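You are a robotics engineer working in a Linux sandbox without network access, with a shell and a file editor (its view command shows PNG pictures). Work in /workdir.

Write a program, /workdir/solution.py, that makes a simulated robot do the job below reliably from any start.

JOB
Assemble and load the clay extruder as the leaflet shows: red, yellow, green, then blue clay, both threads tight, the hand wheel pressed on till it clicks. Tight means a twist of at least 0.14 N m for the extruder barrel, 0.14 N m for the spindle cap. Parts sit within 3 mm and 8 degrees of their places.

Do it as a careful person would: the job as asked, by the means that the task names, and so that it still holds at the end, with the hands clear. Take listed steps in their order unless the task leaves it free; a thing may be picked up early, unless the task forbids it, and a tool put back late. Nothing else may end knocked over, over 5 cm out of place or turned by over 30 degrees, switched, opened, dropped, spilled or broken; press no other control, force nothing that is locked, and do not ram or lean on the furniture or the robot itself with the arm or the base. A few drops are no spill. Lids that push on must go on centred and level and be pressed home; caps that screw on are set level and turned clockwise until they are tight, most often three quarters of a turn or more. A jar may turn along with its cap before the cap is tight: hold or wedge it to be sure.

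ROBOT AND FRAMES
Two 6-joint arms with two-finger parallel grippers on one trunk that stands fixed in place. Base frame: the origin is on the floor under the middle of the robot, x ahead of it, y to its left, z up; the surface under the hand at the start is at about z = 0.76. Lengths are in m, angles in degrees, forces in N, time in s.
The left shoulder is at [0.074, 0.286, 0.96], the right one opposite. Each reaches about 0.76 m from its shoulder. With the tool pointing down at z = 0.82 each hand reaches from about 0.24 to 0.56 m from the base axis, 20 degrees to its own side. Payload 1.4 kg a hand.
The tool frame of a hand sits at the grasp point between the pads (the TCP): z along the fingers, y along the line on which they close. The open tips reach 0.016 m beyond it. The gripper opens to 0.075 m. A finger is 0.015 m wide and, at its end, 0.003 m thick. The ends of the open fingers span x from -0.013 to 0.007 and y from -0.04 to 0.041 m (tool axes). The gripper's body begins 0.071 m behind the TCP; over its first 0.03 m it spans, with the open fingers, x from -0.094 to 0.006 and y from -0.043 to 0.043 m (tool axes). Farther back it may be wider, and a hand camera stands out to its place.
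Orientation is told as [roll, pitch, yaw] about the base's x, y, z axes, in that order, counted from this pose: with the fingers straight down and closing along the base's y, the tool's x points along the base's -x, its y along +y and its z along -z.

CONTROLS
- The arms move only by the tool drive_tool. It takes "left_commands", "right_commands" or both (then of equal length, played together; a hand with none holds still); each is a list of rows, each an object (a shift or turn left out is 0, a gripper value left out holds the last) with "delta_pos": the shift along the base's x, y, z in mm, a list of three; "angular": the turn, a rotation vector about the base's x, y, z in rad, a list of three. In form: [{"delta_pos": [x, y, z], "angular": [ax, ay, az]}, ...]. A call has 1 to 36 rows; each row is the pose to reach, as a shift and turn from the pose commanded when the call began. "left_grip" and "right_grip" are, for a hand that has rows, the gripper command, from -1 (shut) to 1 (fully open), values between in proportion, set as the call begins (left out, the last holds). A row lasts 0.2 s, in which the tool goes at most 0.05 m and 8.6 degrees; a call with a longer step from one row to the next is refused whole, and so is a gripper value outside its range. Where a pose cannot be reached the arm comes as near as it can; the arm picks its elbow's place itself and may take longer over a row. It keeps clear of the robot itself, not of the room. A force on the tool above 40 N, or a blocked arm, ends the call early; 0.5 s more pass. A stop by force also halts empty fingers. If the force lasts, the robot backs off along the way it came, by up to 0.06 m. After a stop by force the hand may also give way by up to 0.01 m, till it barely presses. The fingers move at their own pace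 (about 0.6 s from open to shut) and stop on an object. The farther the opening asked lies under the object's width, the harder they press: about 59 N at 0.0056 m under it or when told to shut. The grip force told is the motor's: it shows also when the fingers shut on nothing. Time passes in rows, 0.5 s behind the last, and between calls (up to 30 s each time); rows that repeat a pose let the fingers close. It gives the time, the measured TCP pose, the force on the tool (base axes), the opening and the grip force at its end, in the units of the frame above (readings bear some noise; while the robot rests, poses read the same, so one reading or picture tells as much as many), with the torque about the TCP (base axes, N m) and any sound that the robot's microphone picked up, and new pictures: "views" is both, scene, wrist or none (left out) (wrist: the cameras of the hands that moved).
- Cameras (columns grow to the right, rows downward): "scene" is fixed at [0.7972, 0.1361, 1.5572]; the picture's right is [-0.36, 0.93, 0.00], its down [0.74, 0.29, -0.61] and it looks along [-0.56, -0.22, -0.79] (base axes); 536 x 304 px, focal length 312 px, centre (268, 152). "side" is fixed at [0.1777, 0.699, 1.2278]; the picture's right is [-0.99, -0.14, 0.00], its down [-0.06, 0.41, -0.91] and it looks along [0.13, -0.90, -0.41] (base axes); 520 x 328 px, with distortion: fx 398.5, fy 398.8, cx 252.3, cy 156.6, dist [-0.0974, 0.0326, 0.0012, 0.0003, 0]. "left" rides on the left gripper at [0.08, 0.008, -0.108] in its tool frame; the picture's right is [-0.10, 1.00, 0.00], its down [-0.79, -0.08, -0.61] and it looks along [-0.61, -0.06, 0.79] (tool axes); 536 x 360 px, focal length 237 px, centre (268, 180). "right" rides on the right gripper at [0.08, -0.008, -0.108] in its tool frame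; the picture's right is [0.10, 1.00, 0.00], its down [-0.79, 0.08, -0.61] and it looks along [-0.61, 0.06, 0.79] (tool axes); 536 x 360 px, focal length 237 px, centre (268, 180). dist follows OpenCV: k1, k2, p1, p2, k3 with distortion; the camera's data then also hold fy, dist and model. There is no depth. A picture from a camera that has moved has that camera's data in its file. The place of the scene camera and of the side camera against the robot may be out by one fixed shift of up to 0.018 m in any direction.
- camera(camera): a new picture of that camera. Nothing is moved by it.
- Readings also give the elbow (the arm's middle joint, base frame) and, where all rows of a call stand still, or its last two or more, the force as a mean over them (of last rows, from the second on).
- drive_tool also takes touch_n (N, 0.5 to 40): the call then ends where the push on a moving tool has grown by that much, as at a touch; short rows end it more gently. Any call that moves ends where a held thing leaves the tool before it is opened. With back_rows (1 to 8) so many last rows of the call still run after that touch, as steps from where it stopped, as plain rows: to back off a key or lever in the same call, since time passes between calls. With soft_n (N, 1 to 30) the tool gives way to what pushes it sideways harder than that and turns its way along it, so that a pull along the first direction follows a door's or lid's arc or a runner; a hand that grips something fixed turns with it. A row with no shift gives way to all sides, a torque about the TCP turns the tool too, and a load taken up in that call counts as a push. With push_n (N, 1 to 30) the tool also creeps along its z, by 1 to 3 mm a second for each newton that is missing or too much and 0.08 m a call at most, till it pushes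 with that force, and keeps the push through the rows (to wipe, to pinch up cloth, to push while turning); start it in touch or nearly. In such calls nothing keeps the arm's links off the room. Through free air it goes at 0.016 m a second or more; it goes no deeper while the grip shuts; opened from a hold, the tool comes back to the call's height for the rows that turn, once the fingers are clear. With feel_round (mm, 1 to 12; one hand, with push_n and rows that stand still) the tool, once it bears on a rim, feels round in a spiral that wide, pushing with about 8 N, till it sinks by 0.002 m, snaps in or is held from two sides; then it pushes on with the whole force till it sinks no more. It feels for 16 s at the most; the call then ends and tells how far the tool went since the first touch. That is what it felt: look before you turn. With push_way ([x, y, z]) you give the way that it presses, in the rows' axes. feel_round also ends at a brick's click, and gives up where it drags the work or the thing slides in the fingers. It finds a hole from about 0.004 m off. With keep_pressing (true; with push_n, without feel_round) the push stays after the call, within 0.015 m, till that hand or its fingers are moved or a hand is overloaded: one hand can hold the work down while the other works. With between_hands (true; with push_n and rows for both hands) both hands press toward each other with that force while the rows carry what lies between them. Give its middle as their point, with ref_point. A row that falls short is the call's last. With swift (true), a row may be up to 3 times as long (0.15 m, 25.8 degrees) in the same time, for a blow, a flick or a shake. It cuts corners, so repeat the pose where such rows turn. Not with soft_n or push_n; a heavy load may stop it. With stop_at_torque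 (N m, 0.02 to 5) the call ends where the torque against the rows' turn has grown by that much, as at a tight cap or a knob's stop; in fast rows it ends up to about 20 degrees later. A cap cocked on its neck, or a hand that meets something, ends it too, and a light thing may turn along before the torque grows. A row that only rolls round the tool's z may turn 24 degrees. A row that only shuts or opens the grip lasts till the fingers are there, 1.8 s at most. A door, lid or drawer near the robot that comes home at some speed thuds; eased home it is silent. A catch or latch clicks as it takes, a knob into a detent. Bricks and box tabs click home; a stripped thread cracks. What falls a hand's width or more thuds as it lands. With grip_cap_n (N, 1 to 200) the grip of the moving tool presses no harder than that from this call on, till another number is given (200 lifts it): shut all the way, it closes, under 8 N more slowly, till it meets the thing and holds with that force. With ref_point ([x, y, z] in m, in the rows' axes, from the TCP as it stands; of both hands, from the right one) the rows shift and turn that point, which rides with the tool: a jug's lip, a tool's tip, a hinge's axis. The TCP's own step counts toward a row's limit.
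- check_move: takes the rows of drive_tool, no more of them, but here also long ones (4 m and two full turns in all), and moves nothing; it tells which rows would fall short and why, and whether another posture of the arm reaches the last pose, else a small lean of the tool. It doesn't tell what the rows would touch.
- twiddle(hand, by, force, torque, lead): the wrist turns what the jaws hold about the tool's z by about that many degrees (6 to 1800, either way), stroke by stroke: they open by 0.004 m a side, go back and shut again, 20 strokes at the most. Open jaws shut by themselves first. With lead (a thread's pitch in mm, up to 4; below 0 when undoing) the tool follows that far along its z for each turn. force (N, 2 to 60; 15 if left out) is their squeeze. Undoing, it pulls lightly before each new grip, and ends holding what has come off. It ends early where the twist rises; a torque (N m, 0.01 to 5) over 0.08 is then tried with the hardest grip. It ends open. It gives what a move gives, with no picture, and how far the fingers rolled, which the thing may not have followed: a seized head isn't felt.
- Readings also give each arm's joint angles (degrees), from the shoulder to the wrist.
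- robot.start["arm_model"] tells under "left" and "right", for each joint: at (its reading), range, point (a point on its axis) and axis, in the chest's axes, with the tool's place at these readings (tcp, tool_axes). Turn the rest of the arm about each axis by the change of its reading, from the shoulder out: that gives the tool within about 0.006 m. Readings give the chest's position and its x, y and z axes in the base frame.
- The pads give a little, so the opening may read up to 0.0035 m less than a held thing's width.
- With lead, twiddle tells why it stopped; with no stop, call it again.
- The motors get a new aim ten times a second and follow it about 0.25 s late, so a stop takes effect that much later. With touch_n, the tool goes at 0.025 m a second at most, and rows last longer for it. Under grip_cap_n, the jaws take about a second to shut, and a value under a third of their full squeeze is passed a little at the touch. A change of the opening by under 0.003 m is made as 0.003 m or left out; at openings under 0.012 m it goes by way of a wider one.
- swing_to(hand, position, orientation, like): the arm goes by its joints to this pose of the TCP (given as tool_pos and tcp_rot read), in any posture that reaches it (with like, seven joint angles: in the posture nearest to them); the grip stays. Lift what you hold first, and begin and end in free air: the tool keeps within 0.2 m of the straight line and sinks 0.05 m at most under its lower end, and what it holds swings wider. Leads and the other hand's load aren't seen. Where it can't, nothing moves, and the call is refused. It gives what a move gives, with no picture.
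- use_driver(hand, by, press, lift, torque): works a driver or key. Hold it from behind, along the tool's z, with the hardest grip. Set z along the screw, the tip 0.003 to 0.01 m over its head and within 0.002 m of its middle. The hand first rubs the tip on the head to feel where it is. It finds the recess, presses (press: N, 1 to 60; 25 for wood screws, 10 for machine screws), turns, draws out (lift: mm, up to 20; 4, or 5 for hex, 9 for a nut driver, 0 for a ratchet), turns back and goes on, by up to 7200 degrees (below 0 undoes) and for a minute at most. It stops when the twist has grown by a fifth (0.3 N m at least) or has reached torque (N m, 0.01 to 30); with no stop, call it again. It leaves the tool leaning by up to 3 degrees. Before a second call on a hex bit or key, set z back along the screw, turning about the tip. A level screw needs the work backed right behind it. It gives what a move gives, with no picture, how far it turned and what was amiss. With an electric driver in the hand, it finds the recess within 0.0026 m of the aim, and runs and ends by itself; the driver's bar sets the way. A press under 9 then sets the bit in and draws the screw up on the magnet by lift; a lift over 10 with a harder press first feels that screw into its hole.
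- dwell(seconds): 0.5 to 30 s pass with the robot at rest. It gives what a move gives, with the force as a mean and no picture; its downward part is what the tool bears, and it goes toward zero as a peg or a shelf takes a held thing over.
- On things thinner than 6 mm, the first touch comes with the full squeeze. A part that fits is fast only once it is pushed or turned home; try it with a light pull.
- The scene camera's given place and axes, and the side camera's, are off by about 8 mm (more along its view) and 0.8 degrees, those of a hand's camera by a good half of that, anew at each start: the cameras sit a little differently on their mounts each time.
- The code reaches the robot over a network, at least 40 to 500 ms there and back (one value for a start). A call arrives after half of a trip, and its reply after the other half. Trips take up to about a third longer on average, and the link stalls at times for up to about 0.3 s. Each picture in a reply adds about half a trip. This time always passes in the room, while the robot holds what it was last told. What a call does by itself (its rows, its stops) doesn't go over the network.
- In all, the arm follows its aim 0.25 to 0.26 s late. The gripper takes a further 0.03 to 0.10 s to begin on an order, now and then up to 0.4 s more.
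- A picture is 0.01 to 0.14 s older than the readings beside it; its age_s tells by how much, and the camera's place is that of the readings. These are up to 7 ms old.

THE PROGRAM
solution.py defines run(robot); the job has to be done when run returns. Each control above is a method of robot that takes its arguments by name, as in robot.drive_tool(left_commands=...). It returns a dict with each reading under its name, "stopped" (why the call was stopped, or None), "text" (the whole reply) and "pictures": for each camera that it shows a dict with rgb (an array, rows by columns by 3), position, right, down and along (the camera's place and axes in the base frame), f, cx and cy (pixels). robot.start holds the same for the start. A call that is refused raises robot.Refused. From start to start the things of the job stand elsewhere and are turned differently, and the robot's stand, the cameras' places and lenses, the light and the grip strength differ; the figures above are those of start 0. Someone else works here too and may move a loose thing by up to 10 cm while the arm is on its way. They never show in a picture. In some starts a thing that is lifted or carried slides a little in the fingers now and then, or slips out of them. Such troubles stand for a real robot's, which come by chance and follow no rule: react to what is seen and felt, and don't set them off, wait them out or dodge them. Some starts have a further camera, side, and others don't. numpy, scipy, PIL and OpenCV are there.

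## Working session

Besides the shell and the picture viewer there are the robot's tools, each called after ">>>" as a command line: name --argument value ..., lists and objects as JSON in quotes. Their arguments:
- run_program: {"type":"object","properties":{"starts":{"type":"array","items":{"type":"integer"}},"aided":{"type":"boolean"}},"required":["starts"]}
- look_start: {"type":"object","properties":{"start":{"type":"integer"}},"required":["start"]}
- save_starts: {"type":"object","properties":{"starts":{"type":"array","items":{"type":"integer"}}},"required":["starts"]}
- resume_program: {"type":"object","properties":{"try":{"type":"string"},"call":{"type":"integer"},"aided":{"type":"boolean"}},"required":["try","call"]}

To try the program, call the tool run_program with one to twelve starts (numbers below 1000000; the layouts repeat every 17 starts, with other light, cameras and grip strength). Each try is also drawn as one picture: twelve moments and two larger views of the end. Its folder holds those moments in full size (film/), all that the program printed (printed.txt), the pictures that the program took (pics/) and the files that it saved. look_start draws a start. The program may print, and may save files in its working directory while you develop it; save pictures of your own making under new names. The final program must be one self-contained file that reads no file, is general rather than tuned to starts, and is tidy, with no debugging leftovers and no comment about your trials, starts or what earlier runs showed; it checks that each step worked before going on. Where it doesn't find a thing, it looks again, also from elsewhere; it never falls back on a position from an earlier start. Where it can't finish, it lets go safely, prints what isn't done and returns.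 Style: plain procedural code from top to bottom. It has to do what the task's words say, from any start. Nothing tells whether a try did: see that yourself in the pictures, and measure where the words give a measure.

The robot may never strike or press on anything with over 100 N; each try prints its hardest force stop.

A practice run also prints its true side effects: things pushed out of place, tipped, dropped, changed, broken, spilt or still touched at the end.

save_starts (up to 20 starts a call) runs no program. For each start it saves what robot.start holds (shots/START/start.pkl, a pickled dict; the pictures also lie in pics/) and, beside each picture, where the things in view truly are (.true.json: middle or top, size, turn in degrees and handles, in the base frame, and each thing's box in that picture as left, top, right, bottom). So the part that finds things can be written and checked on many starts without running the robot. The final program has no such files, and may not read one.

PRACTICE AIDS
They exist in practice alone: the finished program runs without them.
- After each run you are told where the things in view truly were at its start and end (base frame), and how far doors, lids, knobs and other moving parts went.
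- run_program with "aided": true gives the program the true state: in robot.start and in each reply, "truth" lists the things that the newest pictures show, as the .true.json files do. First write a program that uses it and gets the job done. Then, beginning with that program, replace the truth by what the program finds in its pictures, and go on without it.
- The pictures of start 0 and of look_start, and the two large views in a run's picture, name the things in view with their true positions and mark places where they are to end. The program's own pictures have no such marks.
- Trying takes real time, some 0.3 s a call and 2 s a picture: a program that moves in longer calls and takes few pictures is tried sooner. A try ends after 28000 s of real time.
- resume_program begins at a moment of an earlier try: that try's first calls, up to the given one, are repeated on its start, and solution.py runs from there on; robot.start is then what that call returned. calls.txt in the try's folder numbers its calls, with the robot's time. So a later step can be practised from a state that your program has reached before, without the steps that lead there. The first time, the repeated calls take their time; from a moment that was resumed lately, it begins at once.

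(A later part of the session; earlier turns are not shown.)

```bash
cd /workdir && cat src/d_see.py src/e_look.py
```

```text
# ---------------------------------------------------------------- pictures

TO_FEATURES = np.array([[0.3, 0.55, 0.15], [2.0, -2.0, 0], [0, -2.0, 2.0]], np.float32)
CHANNELS = {"mat": (0.15, 1, 1), "red": (0.3, 1, 1), "yellow": (0.3, 1, 1), "green": (0.3, 1, 1), "blue": (0.3, 1, 1),
            "die": (0.5, 1, 1)}
PIXEL_NOISE, PIXEL_BIAS = 1.0, np.array([0.2, 0.2, 0.6])
NEAR, FAR = (4, 3, 2, 2), (9, 7, 5, 4, 3, 2, 2)


def new_view(job, arm, picture):
    """A hand camera's picture as brightness and two colour differences, with the camera's likely pose."""
    note_joints(job, arm, ideal_joints(arm, camera_pose(picture) @ inverse(arm.mount)), 0.3 * DEG)
    rgb = np.asarray(picture["rgb"], np.float32)
    view = Bag(arm=arm, rgb=rgb, image=cv2.GaussianBlur(rgb, (0, 0), 0.6) @ TO_FEATURES.T, f=picture["f"],
               centre=np.array([picture["cx"], picture["cy"]]), camera=world_pose(arm.camera))
    mask = np.zeros(rgb.shape[:2], np.uint8)
    fingers = FINGER_PIECES + EY * arm.opening / 2
    palm = [(x, y, z) for x in (-0.094, 0.007) for y in (-0.05, 0.05) for z in (-0.062, -0.09)]
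    for corners in [*fingers, *(fingers * [1, -1, 1]), palm]:
        pixels = project(view, corners, arm.camera.pose)
        cv2.fillConvexPoly(mask, cv2.convexHull(np.round(pixels).astype(np.int32)), 1)
    view.free = cv2.dilate(mask, np.ones((7, 7), np.uint8)) == 0
    return view


def take_view(job, arm):
    return new_view(job, arm, job.robot.camera(camera=arm.name)["pictures"][arm.name])


def project(view, points, camera=None):
    local = apply(inverse(view.camera if camera is None else camera), points)
    return local[..., :2] / np.maximum(local[..., 2:], 1e-3) * view.f + view.centre


def ray(view, pixels):
    pixels = (np.asarray(pixels, float) - view.centre) / view.f
    return unit(np.concatenate([pixels, np.ones(pixels.shape[:-1] + (1,))], -1) @ view.camera[:3, :3].T)


def on_level(view, pixels, z):
    rays = ray(view, pixels)
    return view.camera[:3, 3] + rays * (z - view.camera[2, 3]) / np.minimum(rays[..., 2:], -1e-3)


def in_frame(view, pixels, border=4):
    return ((pixels > border) & (pixels < np.array(view.free.shape[::-1]) - border - 1)).all(-1)


def hidden(job, eye, points, skip=(), margin=1.5 * MM):
    """Which points the hands and the known things hide from the eye."""
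    covered = np.zeros(len(points), bool)
    for thing in present(job, skip) + [arm for arm in job.arms if not among(arm, skip)]:
        back = inverse(world_pose(thing))
        solids = hand_solids(thing.opening) if is_arm(thing) else thing.shape.solids
        covered |= behind(solids, apply(back, eye), apply(back, points), margin)
    return covered


def shape_edges(thing, matrix, eye):
    """The edges that the thing would show to the eye if it stood alone at this pose."""
    eye = apply(inverse(matrix), eye)
    if is_arm(thing):
        return placed(matrix, finger_edges(thing.opening))
    if thing.shape is MAT:
        return placed(matrix, square_edge(*MAT_HALF, 0, 70))
    edges = stand_edges(eye) if thing.shape is STAND else np.vstack([turned_edges(o, eye) for o in thing.shape.outlines])
    return placed(matrix, edges[~behind(thing.shape.solids, eye, edges[:, :3], -0.6 * MM)])


def edge_pixels(view, edges, camera):
    """Where edges lie in the picture, and their normals there."""
    pixels = project(view, edges[:, :3], camera)
    tangents = unit(project(view, edges[:, :3] + 1e-4 * edges[:, 3:], camera) - pixels)
    return pixels, tangents[:, ::-1] * [1, -1]


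def find_edges(view, pixels, normals, reach, channels):
    """For each pixel, how far along its normal the likeliest edge lies, and how strong that is."""
    if not len(pixels):
        return np.zeros(0), np.zeros(0)
    steps = np.arange(-reach - 1, reach + 1.1, 0.5)
    profile = 0
    for aside in (-1, 0, 1):
        grid = (pixels + aside * normals[:, ::-1] * [1, -1])[:, None] + steps[:, None] * normals[:, None]
        profile = profile + cv2.remap(view.image, grid.astype(np.float32), None, cv2.INTER_LINEAR,
                                      borderMode=cv2.BORDER_REPLICATE) / 3
    slope = norm((profile[:, 2:] - profile[:, :-2]) * channels)
    peaks = (slope[:, 1:-1] >= slope[:, :-2]) & (slope[:, 1:-1] > slope[:, 2:])
    merit = peaks * np.sqrt(slope[:, 1:-1]) * np.exp(-0.5 * (steps[2:-2] / (0.7 * reach)) ** 2)
    best, rows = merit.argmax(1) + 1, np.arange(len(pixels))
    a, b, c = slope[rows, best - 1], slope[rows, best], slope[rows, best + 1]
    offsets = steps[best + 1] + 0.5 * np.clip(0.5 * (a - c) / np.minimum(a - 2 * b + c, -1e-6), -1, 1)
    return offsets, b * (merit.max(1) > 0)


def seen_edges(job, view, thing, matrix, camera):
    edges = shape_edges(thing, matrix, camera[:3, 3])
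    edges = edges[in_frame(view, project(view, edges[:, :3], camera))]
    return edges[~hidden(job, camera[:3, 3], edges[:, :3], [thing])]


def match_edges(view, edges, camera, reach, channels):
    """Match edges to the picture. A shift d of point i moves it pull[i] @ d pixels toward its match;
    all matches may share a small bias in place and size."""
    pixels, normals = edge_pixels(view, edges, camera)
    depth = (edges[:, :3] - camera[:3, 3]) @ camera[:3, 2]
    offsets, strength = find_edges(view, pixels, normals, reach, channels)
    pull = np.c_[normals * view.f, -(normals * (pixels - view.centre)).sum(1)] / depth[:, None] @ camera[:3, :3].T
    weights = np.clip((strength - 1.5) / 6, 0, 1)
    hits = (weights * np.exp(-0.5 * (offsets / 0.8) ** 2)).sum()
    spread = pixels - pixels.sum(0) / max(len(pixels), 1)
    swell = (normals * spread).sum(1) / np.sqrt((spread ** 2).sum() / max(len(pixels), 1) + 1)
    return Bag(points=edges[:, :3], pull=pull, offsets=offsets, weights=weights, hits=hits, support=hits / (len(edges) + 3),
               bias=np.c_[normals, swell] * PIXEL_BIAS)


def new_fit(job, view, things):
    """The poses of the camera and the things, and the ways in which they may be off, each scaled to 1."""
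    bodies = [view.arm.camera] + list(things)
    poses = [world_pose(body) for body in bodies]
    rows = np.vstack([sensitivity(job, body, matrix[:3, 3]) for body, matrix in zip(bodies, poses)])
    root = np.linalg.cholesky(rows @ job.cov @ rows.T + np.eye(len(rows)) * 1e-10)
    return Bag(things=things, start=poses, root=root, gain=np.linalg.solve(root, rows @ job.cov).T)


def refine(job, view, fit, reaches, guess=None):
    """Move the camera and the things, as far as their doubt allows, till their edges meet the picture's."""
    guess = np.zeros(len(fit.root)) if guess is None else guess
    for reach in (*reaches, None):
        camera, *poses = [twisted(m, twist) for m, twist in zip(fit.start, (fit.root @ guess).reshape(-1, 6))]
        matches = [match_edges(view, seen_edges(job, view, thing, matrix, camera), camera, reach or 2,
                               CHANNELS.get(thing.name, (1, 1, 1))) for thing, matrix in zip(fit.things, poses)]
        if reach is None:
            hits, count = sum(m.hits for m in matches), sum(len(m.points) for m in matches)
            return Bag(gain=fit.gain, guess=guess, cov=np.linalg.inv(information)[:len(guess), :len(guess)], camera=camera, poses=poses,
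                       matches=matches, hits=hits, support=hits / (count + 3))
        rows = np.vstack([np.c_[m.pull, np.cross(m.points - matrix[:3, 3], m.pull)] @ fit.root[6 * i + 6:6 * i + 12]
                          - np.c_[m.pull, np.cross(m.points - camera[:3, 3], m.pull)] @ fit.root[:6]
                          for i, (m, matrix) in enumerate(zip(matches, poses))])
        offsets, weights = np.concatenate([m.offsets for m in matches]), np.concatenate([m.weights for m in matches])
        rows = np.hstack([rows, block_diag(*[m.bias for m in matches])])
        step = np.zeros(rows.shape[1])
        for scale in np.geomspace(max(reach / 2, 0.5), max(reach / 5, 0.5), 5):
            trust = weights / (1 + ((offsets - rows @ step) / scale) ** 2) ** 1.5 / PIXEL_NOISE ** 2
            information = rows.T @ (rows * trust[:, None]) + np.eye(len(step))
            step = np.linalg.solve(information, rows.T @ (trust * offsets) - np.r_[guess, np.zeros(3 * len(matches))])
        guess = guess + step[:len(guess)]


def accept(job, view, fit):
    correct(job, fit.gain @ fit.guess)
    job.cov = job.cov - fit.gain @ (np.eye(len(fit.cov)) - fit.cov) @ fit.gain.T
    view.camera = world_pose(view.arm.camera)


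def edge_maps(view, channels, free=True):
    """How much each pixel looks like an edge, for eight directions of the edge's normal."""
    image = cv2.GaussianBlur(view.image * np.float32(channels), (0, 0), 0.6)
    across, down = (cv2.Sobel(image, cv2.CV_32F, *order, scale=1 / 8) for order in ((1, 0), (0, 1)))
    aa, ad, dd = (across * across).sum(-1), (across * down).sum(-1), (down * down).sum(-1)
    maps = []
    for angle in np.arange(8) * np.pi / 8:
        c, s = float(np.cos(angle)), float(np.sin(angle))
        along = np.sqrt(np.maximum(c * c * aa + 2 * c * s * ad + s * s * dd, 0))
        strength = np.maximum(along - np.sqrt(np.maximum(aa + dd - along * along, 0)) - 1, 0)
        maps.append(strength / (strength + 4) * (view.free | (not free)))
    return np.array(maps)


def edge_merit(maps, blur, pixels, normals):
    maps = np.pad([cv2.GaussianBlur(layer, (0, 0), blur) for layer in maps], ((0, 0), (1, 1), (1, 1)))
    bins = np.round(bearing(normals) * 8 / np.pi).astype(int) % 8
    index = np.clip(np.round(pixels).astype(int) + 1, 0, np.array(maps.shape[:0:-1]) - 1)
    return maps[bins, index[..., 1], index[..., 0]].sum(-1)


def search(job, view, fit, blurs):
    """Fit from far off: sift many guesses by their edges, then refine the best few."""
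    camera, size = fit.start[0], len(fit.root)
    maps = [edge_maps(view, CHANNELS.get(thing.name, (1, 1, 1)), not is_arm(thing)) for thing in fit.things]
    edges = [shape_edges(thing, matrix, camera[:3, 3]) for thing, matrix in zip(fit.things, fit.start[1:])]
    edges = [rows[in_frame(view, project(view, rows[:, :3], camera), -40)] for rows in edges]
    edges = [rows[::1 + len(rows) // 90] for rows in edges]
    guesses = job.random.normal(size=(3000, size)) * 1.2
    for stage, blur in enumerate(blurs):
        twists, merit = (guesses @ fit.root.T).reshape(len(guesses), -1, 6), 0
        axes = turn(twists[:, 0, 3:]) @ camera[:3, :3]
        for i, (layers, rows, matrix) in enumerate(zip(maps, edges, fit.start[1:]), 1):
            points = (rows[:, :3] - matrix[:3, 3]) @ turn(-twists[:, i, 3:])
            local = (points + (matrix[:3, 3] + twists[:, i, :3] - camera[:3, 3] - twists[:, 0, :3])[:, None]) @ axes
            pixels = local[..., :2] / np.maximum(local[..., 2:], 1e-3) * view.f + view.centre
            merit = merit + edge_merit(layers, blur, pixels, edge_pixels(view, rows, camera)[1])
        best = guesses[np.argsort(-merit)[:50]]
        guesses = np.repeat(best, 30, 0) + job.random.normal(size=(1500, size)) * 0.35 * 0.67 ** stage
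    fits = [refine(job, view, fit, FAR[2:] if blurs[0] > 4 else NEAR, guess) for guess in (*best[:16:4], None)]
    return max(fits, key=lambda one: one.support + 0.002 * (one.hits - 0.5 * one.guess @ one.guess))
# ---------------------------------------------------------------- looking

WIDE = (7, 7, 4, 4, 2.5)
SEEN = 0.4


def scenery(job):
    """The things that stay put and so show where a camera is."""
    return [job.board, job.stand] + [part for part in (job.barrel, job.cap) if part.state == "fitted"]


def look(job, arm, parts=(), view=None):
    """Fit the scenery and these parts to a new picture. The view tells which things showed where they should."""
    view = take_view(job, arm) if view is None else view
    things = scenery(job) + [part for part in parts if not among(part, scenery(job))]
    view.support = {}
    for _ in range(2):
        start = new_fit(job, view, things)
        fit = refine(job, view, start, FAR)
        if min(m.support for m in fit.matches if len(m.points) > 15 or m is fit.matches[-1]) < 0.55:
            fit = search(job, view, start, WIDE)
        view.support.update({thing.name: m.support for thing, m in zip(things, fit.matches)})
        kept = [thing for thing, m in zip(things, fit.matches) if m.support > SEEN or len(m.points) < 8]
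        if len(kept) in (0, len(things)):
            break
        things = kept
    view.good = fit.support > SEEN
    if view.good:
        accept(job, view, fit)
    return view


def shows(view, thing):
    return view.good and view.support[thing.name] > SEEN


def viewpoints(job, arm, point, near, far, count=1500):
    """Clear postures in which the arm's camera has the point in its picture."""
    spread = job.random.uniform
    rotations = tool_rotation(bearing(point - arm.base) + spread(-85, 85, count) * DEG, spread(-10, 85, count) * DEG)
    sights = unit(np.c_[spread(-0.4, 0.4, count), spread(-0.55, 0.05, count), np.ones(count)])
    in_tool = apply(arm.camera.pose, sights * spread(near, far, (count, 1)))
    q, room = joints_for(arm, pose(point - (rotations @ in_tool[..., None])[..., 0], rotations))
    q = q[room > 5 * DEG]
    return q[clearance(job, arm, q, floor=0.025) > 0.025] if len(q) else q


def share_in_sight(job, arm, q, points, skip):
    """How many of the points the arm's camera would see from this posture."""
    now, arm.q = arm.q, q
    camera = world_pose(arm.camera)
    covered = hidden(job, camera[:3, 3], points, skip, 3 * MM)
    arm.q = now
    local = apply(inverse(camera), points)
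    return np.mean(~covered & (abs(local[:, :2]) < local[:, 2:] * [1.0, 0.68]).all(1))


def go_and_face(job, arm, points, near, far, merit, skip=()):
    """Bring the camera to where it sees the points and merit(eyes) is high, unless it is well placed already."""
    options = viewpoints(job, arm, points[0], near, far)
    stay = clearance(job, arm, arm.q)[0] > 0.015
    options = np.vstack([arm.q, options])
    merits = merit((tool_pose(arm, options) @ arm.camera.pose)[:, :3, 3]) - 0.04 * norm(options - arm.q)
    merits[0] += 0.15 if stay else -9
    best = np.argsort(-merits)[:40]
    chosen = max(best, key=lambda i: merits[i] + 2 * share_in_sight(job, arm, options[i], points, skip))
    if chosen:
        travel(job, arm, options[chosen])


def ring_of_points(centre, radius):
    return centre + radius * np.array([heading(angle) for angle in np.arange(6) * np.pi / 3])


def watch_from_side(job, holder, point):
    """Bring the other hand's camera to look at the point across the holder's line of sight."""
    sight = unit(point - place_of(holder.camera))

    def merit(eyes):
        return norm(np.cross(unit(eyes - point), sight)) - 3 * norm(eyes - point) - abs(unit(eyes - point)[:, 2] - 0.35)

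    points = np.vstack([point, ring_of_points(point + EZ * 0.01, 0.01), ring_of_points(place_of(job.stand) + EZ * 0.046, 0.035)])
    go_and_face(job, other_arm(job, holder), points, 0.13, 0.27, merit, job.parts + [job.stand])
```

```bash
cd /workdir && cat src/f_hold.py src/g_fit.py
```

```text
# ---------------------------------------------------------------- choosing a grip

COLOURS = ("red", "yellow", "green", "blue")
PLUG_PAD, DEEP_PAD = np.array([0.75, 0, 10]) * MM, np.array([-1, 0, 4]) * MM
TIP_CORNERS = np.array([(x, y, 15.3) for x in (-4.5, 6) for y in (-1, 1)]) * MM


def new_parts(job):
    """The parts in the leaflet's order, with their width in the fingers, the squeeze that they get, the length to leave
    bare below the fingertips, the least height of the pads on them, and the tilt at which they come to rest."""
    kinds = ([("die", DIE, 22, 25, 4.2, 5.5, 0), ("barrel", BARREL, 28, 40, 58, 58, 95)]
             + [(colour, PELLET, 19, 6, 7, 9, 0) for colour in COLOURS]
             + [("piston", PISTON, 20, 20, 5.5, 7, 0), ("cap", CAP, 40, 40, 1, 8, 107), ("wheel", WHEEL, 44, 55, 8, 18, 0)])
    job.parts = []
    for name, shape, width, squeeze, bare, waist, tilt in kinds:
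        part = new_thing(job, name, shape, pose())
        part.width, part.squeeze, part.bare, part.waist, part.rest_tilt = width * MM, squeeze, bare * MM, waist * MM, tilt * DEG
        part.plug, part.screws = among(shape, (DIE, PELLET, PISTON)), name in ("barrel", "cap")
        part.pad = DEEP_PAD if part.screws else PLUG_PAD
        job.parts.append(part)
        setattr(job, name, part)


def grip_in_part(part, rolls, leans):
    """Tool poses in the part's frame whose fingertips leave its lower end bare."""
    rotations = tool_rotation(rolls, leans)
    height = np.maximum(part.bare + ((TIP_CORNERS - part.pad) @ -rotations[..., 2, :, None]).max(-2), part.waist)
    return pose((height - part.shape.half) * EZ - rotations @ part.pad, rotations)


def seat_of(job, part):
    """The pose of the mouth, boss or tip that the part's lower end goes onto, as far as it is known by now."""
    boss = world_pose(job.stand) @ pose(EZ * BOSS_TOP)
    barrel = world_pose(job.barrel) if job.barrel.state == "fitted" else boss @ pose(EZ * (BARREL.half - BARREL_DEPTH))
    mouth = barrel @ pose(EZ * BARREL.half)
    cap = world_pose(job.cap) if job.cap.state == "fitted" else mouth @ pose(EZ * (CAP.half - CAP_DEPTH))
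    return {"die": boss, "barrel": boss, "wheel": cap @ pose(EZ * CAP.half)}.get(part.name, mouth)


BARREL_DEPTH, CAP_DEPTH = 0.014, 0.012


def postures_over(job, arm, part, grip, bottom, headings):
    """Joints that hold the part upright over this point at each heading, and how good each posture is."""
    turns = turn(np.multiply.outer(headings - bearing(grip[:3, 2] - grip[:3, 0]), EZ))
    q, room = joints_for(arm, pose(bottom + EZ * part.shape.half, turns) @ grip)
    return q, np.where(room > 3 * DEG, np.minimum(room / (20 * DEG), 1) - 0.25 * abs(q[:, 4]) - 0.1 * abs(q[:, 5]), -9)


def seat_merit(job, arm, part, grip):
    """The best heading at which this grip can bring the part to its seat, and how good that is (below 0: it cannot)."""
    seat = seat_of(job, part)[:3, 3]
    headings = bearing(seat - arm.base) + np.arange(-50, 51, 10) * DEG
    q, merit = postures_over(job, arm, part, grip, seat + EZ * 0.025, headings)
    if part.screws:
        merit = np.minimum(merit, postures_over(job, arm, part, grip, seat, headings - 45 * DEG)[1] + 0.3)
    q = postures_over(job, arm, part, grip, seat - EZ * 0.01, headings)[0]
    fitted = [job.stand] + [other for other in job.parts if other.state == "fitted"]
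    gap = clearance(job, arm, q, hand_balls(part.width + 0.02), fitted, [other_arm(job, arm), part])
    merit = np.where(gap > 0.008, merit - 20 * np.maximum(0.02 - gap, 0), -9)
    return headings[merit.argmax()], merit.max()


def seat_merits(job, part):
    """For each arm and each lean of the tool against the part's axis, how well it serves at the seat."""
    return {(arm.name, lean): seat_merit(job, arm, part, grip_in_part(part, 0.0, lean * DEG))[1] - abs(lean - 25) / 100
            for arm in job.arms for lean in range(0, 100, 5)}


def wide_enough(part):
    return min(part.width + 0.022, OPEN)


def tool_merits(job, arm, part, tools):
    """How good each tool pose is for taking the part from the bench or leaving it there (-9: not at all)."""
    merits = np.full(len(tools), -9.0)
    likely = np.flatnonzero((abs(tools[:, 2, 1]) < 0.2) & (tools[:, 2, 2] < -0.5) & (tools[:, 2, 0] < 0.6))
    likely = likely[slack(ideal_joints(arm, tools[likely])) > -4 * DEG] if len(likely) else likely
    if len(likely):
        q, room = joints_for(arm, tools[likely])
        room = np.minimum(room, joints_for(arm, shifted(tools[likely], EZ * 0.05))[1])
        gap = clearance(job, arm, q, hand_balls(wide_enough(part)), [job.board], [part, other_arm(job, arm)])
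        tips = (TIP_CORNERS + np.sign(TIP_CORNERS) * EY * wide_enough(part) / 2) @ tools[likely, :3, :3].transpose(0, 2, 1)
        over_floor = height_over_floor(job, tips + tools[likely, None, :3, 3]).min(1)
        merit = (np.minimum(room / (20 * DEG), 1) + 50 * np.minimum(gap, 0.02) - 3 * abs(tools[likely, 2, 1])
                 - 0.2 * abs(q[:, 4]) - 0.1 * abs(q[:, 5]))
        merits[likely] = np.where((room > 3 * DEG) & (gap > 0.004) & (over_floor > 1.5 * MM), merit, -9)
    return merits


def possible_grips(job, part):
    """For each arm and lean, the best grip that it can take on the part where it lies."""
    grips = []
    rolls, leans = np.meshgrid(np.arange(0, 360, 5), np.arange(-175, 180, 5))
    in_part = grip_in_part(part, rolls.ravel() * DEG, leans.ravel() * DEG)
    for flip in (np.eye(4), pose(rotation=np.diag([1.0, -1, -1])))[:1 + part.plug]:
        for arm in job.arms:
            merits = tool_merits(job, arm, part, world_pose(part) @ flip @ in_part).reshape(rolls.shape)
            grips += [Bag(arm=arm, flip=flip, lean=lean, merit=row.max(), in_part=options[row.argmax()])
                      for lean, row, options in zip(leans[:, 0], merits, in_part.reshape(*rolls.shape, 4, 4)) if row.max() > -3]
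    return grips


def rest_pose(shape, floor, yaw, tilt):
    """Poses of a shape that rests on these points of the floor, its axis tilted toward the heading yaw."""
    height = (np.vstack(shape.outlines)[:, :2] @ [np.sin(tilt), -np.cos(tilt)]).max()
    return pose(floor + height * EZ, turn(np.multiply.outer(yaw, EZ)) @ turn(tilt * EY))


def resting_places(job, part):
    """Free places on the board for the part, and how well it could go on from each to its seat."""
    spots = apply(job.board.pose, [(x, y, 0) for x in (-0.1, -0.06, -0.02, 0.02, 0.06) for y in np.arange(-0.24, 0.25, 0.04)])
    poses = rest_pose(part.shape, spots[:, None], np.arange(0, 360, 15) * DEG, part.rest_tilt)
    centres = poses[..., None, :3, 3] + part.shape.balls[:, 2:3] * poses[..., None, :3, 2]
    room = np.min([distance_to_thing(thing, centres) - part.shape.balls[:, 3] for thing in present(job, [part])], 0).min(-1)
    merits = np.full(room.shape, -9.0)
    free = room > 0.015
    for (hand, lean), at_seat in part.seat_merits.items():
        if at_seat > -3 and lean % 10 == 0:
            tools = poses[free] @ grip_in_part(part, 0.0, lean * DEG)
            merits[free] = np.maximum(merits[free], at_seat + tool_merits(job, job.arms[HANDS.index(hand)], part, tools))
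    if part.rest_tilt == 0:
        merits[:] = merits.max(1, keepdims=True)
    merits = np.maximum(merits, -2)
    merits = (merits + np.roll(merits, 1, 1) + np.roll(merits, -1, 1)) / 3 + 20 * np.minimum(room, 0.05)
    return poses[free], merits[free]


def squared_up(grip):
    """The same grip on a round part, told with the fingers closing along the part's y and pointing to its +x."""
    angle = bearing(grip[:3, 1]) - np.pi / 2
    return pose(rotation=turn(-EZ * (angle + np.pi * (grip[:3, 2] @ heading(angle) < 0)))) @ grip


def best_rest(job, arm, part, grip, places):
    """The best of the resting places that this grip reaches, as (tool pose, merit)."""
    tools = places[0] @ squared_up(grip)
    merits = tool_merits(job, arm, part, tools) + 1.5 * places[1] - 2 * norm(tools[:, :3, 3] - place_of(part))
    return tools[merits.argmax()], merits.max()


def choose_grip(job, part):
    """A grip that takes the part straight to its seat if there is one, else one that can lay it down better."""
    part.seat_merits = seat_merits(job, part)
    grips = possible_grips(job, part)
    if not grips:
        raise Trouble("neither hand can get at the %s" % part.name)
    merits = [grip.merit + part.seat_merits.get((grip.arm.name, grip.lean), -9) for grip in grips]
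    if max(merits) < 0.3:
        places = resting_places(job, part)
        merits = [max(direct + 3.5, grip.merit + best_rest(job, grip.arm, part, grip.in_part, places)[1] - 3)
                  for grip, direct in zip(grips, merits)]
    return grips[int(np.argmax(merits))]


# ---------------------------------------------------------------- taking hold

def tool_for(part, grip):
    return world_pose(part) @ grip.flip @ grip.in_part


def nudge_onto(job, arm, miss, tolerance):
    """Pulse the fine joints until miss() gives a (point, shift, way) whose shift is small enough."""
    for _ in range(7):
        point, shift, way = miss()
        if norm(shift[:2]) < tolerance:
            return True
        nudge(job, arm, point, level(shift), way)
    return False


def pick(job, part, grip):
    """Come down round the part, close on it and lift it."""
    arm = grip.arm

    def miss():
        pad = apply(tool_pose(arm), part.pad)
        return pad, apply(tool_for(part, grip), part.pad) - pad, EZ

    travel(job, arm, joints_for(arm, shifted(tool_for(part, grip), EZ * 0.055))[0], opening=wide_enough(part), grip_cap_n=200)
    if not shows(look(job, arm, [part]), part):
        raise Trouble("the %s is not where it was" % part.name)
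    for attempt in range(6):
        slide(job, arm, shifted(tool_for(part, grip), EZ * 0.0), 0.012)
        if attempt == 0:
            look(job, arm, [part])
        if norm(miss()[1][:2]) < 7 * MM:
            nudge_onto(job, arm, miss, 1.5 * MM)
        shift = miss()[1]
        if norm(shift[:2]) < 2.5 * MM and abs(shift[2]) < min(0.4 * part.bare, 3 * MM) + 3 * MM * part.screws:
            break
        slide(job, arm, shifted(tool_for(part, grip), EZ * 0.025), 0.015)
    reading = set_grip(job, arm, 0, part.squeeze, 6)
    take_in_hand(job, arm, part, grip.flip)
    slide(job, arm, shifted(tool_pose(arm), EZ * 0.06), 0.02)
    if not -4.5 * MM < arm.opening - part.width < 3 * MM:
        raise Trouble("the fingers closed to %.0f mm, not on the %s" % (arm.opening / MM, part.name))


def take_in_hand(job, arm, part, flip):
    """The closing fingers centre the part between them and turn it parallel to them."""
    tool = tool_pose(arm)
    held = inverse(tool) @ world_pose(part) @ flip
    held = pose(held[:3, 3] * [1, 0, 1], turn(least_turn(held[:3, 2], held[:3, 2] * [1, 0, 1])) @ held[:3, :3])
    put(job, part, "held", arm, tool @ held, np.array([1.5, 0.3, 1.5]) * MM, np.array([0.7, 3, 0.7]) * DEG, tool[:3, :3])
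    arm.held = part


def set_down(job, arm, part):
    """Lay the held part on a free place of the board from which it can be taken better."""
    tool, merit = best_rest(job, arm, part, inverse(part.pose), resting_places(job, part))
    if merit < -5:
        raise Trouble("there is no place to lay the %s down" % part.name)
    travel(job, arm, joints_for(arm, shifted(tool, EZ * 0.05))[0])
    slide(job, arm, shifted(tool, EZ * 0.008), 0.015)
    slide(job, arm, shifted(tool, EZ * -0.002), 0.005, free=False)
    let_go(job, arm)
    slide(job, arm, shifted(tool_pose(arm), EZ * 0.06), 0.02)


def let_go(job, arm):
    part, arm.held = arm.held, None
    put(job, part, "loose", None, world_pose(part), 4 * MM, 5 * DEG)
    set_grip(job, arm, wide_enough(part), rows=3)


# ---------------------------------------------------------------- bringing a part to its seat

SHOULDER = np.eye(6)[1]


def lower_end(part):
    return apply(world_pose(part), -EZ * part.shape.half)


def landing(job, arm, part, height):
    """The joints and the part's pose if the shoulder alone lowered the part's end to this height."""
    q = arm.q
    for _ in range(3):
        end = apply(tool_pose(arm, q) @ part.pose, -EZ * part.shape.half)
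        q = q + SHOULDER * (height - end[2]) / jacobian(arm, end, q)[2, 1]
    return q, tool_pose(arm, q) @ part.pose


def lower_to(job, arm, part, height, speed=0.006, **options):
    return follow(job, arm, joint_line(arm.q, landing(job, arm, part, height)[0]), speed, **options)


def align(job, arm, part, tolerance):
    """Bring the held part just over its seat, such that a dip of the shoulder sets it in."""
    def miss():
        seat = seat_of(job, part)[:3, 3]
        end, way = apply(landing(job, arm, part, seat[2])[1], -EZ * part.shape.half), jacobian(arm, lower_end(part))[:3, 1]
        return lower_end(part), seat - end, way

    def approach():
        seat = seat_of(job, part)[:3, 3]
        q = postures_over(job, arm, part, inverse(part.pose), seat, np.array([facing_at_seat]))[0][0]
        return q - SHOULDER * 0.035 / norm(level(seat - arm.base))

    facing_at_seat, merit = seat_merit(job, arm, part, inverse(part.pose))
    if merit < -3:
        raise Trouble("the %s cannot reach its seat as it is held" % part.name)
    travel(job, arm, approach())
    watch_from_side(job, arm, seat_of(job, part)[:3, 3])
    for _ in range(10):
        doubt(job, part, np.array([1, 0.4, 1]) * MM, np.array([0.3, 1, 0.3]) * DEG, tool_pose(arm)[:3, :3])
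        views = [look(job, one, [part]) for one in (arm, other_arm(job, arm))]
        if not any(shows(view, part) for view in views):
            raise Trouble("the %s does not show in the fingers" % part.name)
        seat = seat_of(job, part)[:3, 3]
        gap, off = lower_end(part)[2] - seat[2], norm(miss()[1])
        tilt = angle_between(landing(job, arm, part, seat[2])[1][:3, 2], EZ)
        note("align", part.name, gap / MM, miss()[1] / MM, tilt / DEG)
        if off > 7 * MM or tilt > 3 * DEG:
            follow(job, arm, joint_line(arm.q, approach() + np.array([0, -3, 2, -3, 0, 0]) * DEG), 0.02)
            follow(job, arm, joint_line(arm.q, approach()), 0.012)
        elif gap < 0.014 and off < tolerance:
            return
        elif gap >= 0.014:
            lower_to(job, arm, part, seat[2] + 0.009, 0.012)
        if norm(miss()[1]) < 7 * MM:
            nudge_onto(job, arm, miss, 0.6 * tolerance)
    raise Trouble("the %s would not line up with its seat" % part.name)


def note(*words):
    print(*[np.round(w, 2) if not isinstance(w, str) else w for w in words])
# ---------------------------------------------------------------- pushing and turning home

def depth_in_seat(job, part):
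    return seat_of(job, part)[2, 3] - lower_end(part)[2]


def press(job, arm, point, force, rock=0.0):
    """Bear down at this point of the hand, rocking the light joints so that a chamfer can guide it."""
    rest = arm.q + arm.sag
    push = SHOULDER * arm.drag + bearing_down(arm, arm.q, point, force)
    sway = (arm.drag + rock / np.array([0.5, 1, 1, 0.22, 0.16, 1])) * [1, 0, 0, 1, 1, 0] * (rock > 0)
    turns = [[a, 0, 0, b, -a, 0] for a, b in ((1, 0), (0, 1), (-1, 0), (0, -1)) * 2]
    return drive(job, arm, [rest + push / 2, rest + push, *(rest + push + sway * turns), rest + push, rest + push])


def relax(job, arm):
    drive(job, arm, [arm.q + arm.sag])


def turning_range(job, arm, part, grip):
    """Joint angles for the longest clockwise stroke that the arm can make with this grip on the seated part."""
    bottom = np.r_[seat_of(job, part)[:2, 3], lower_end(part)[2]]
    headings = bearing(bottom - arm.base) + np.arange(72, -73, -3) * DEG
    q, merit = postures_over(job, arm, part, grip, bottom, headings)
    gaps = clearance(job, arm, q, hand_balls(OPEN), present(job), [part, other_arm(job, arm)])
    fine = (slack(q) > 8 * DEG) & (merit > -3) & (gaps > 0.012) & (abs(q[:, 4]) < 70 * DEG)
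    run = max(np.split(np.arange(len(q)), np.flatnonzero(~fine)), key=len)
    return q[run[fine[run]]]


def stroke(job, arm, part, path, speed):
    """Turn the gripped part along the path, bearing down lightly. Tells how far it went and whether it met the twist."""
    rows = paced(arm, np.vstack([arm.q, path]), speed)
    push = np.array([bearing_down(arm, q, part.pad, 4) for q in rows])
    aims = rows[1:] + arm.sag + last_directions(rows) * arm.drag + push[1:]
    before = tool_pose(arm)
    reading = drive(job, arm, [rows[0] + arm.sag + push[0], *aims, aims[-1], rows[-1] + arm.sag], stop_at_torque=0.3)
    return -twist_between(before, tool_pose(arm))[5], reading
```

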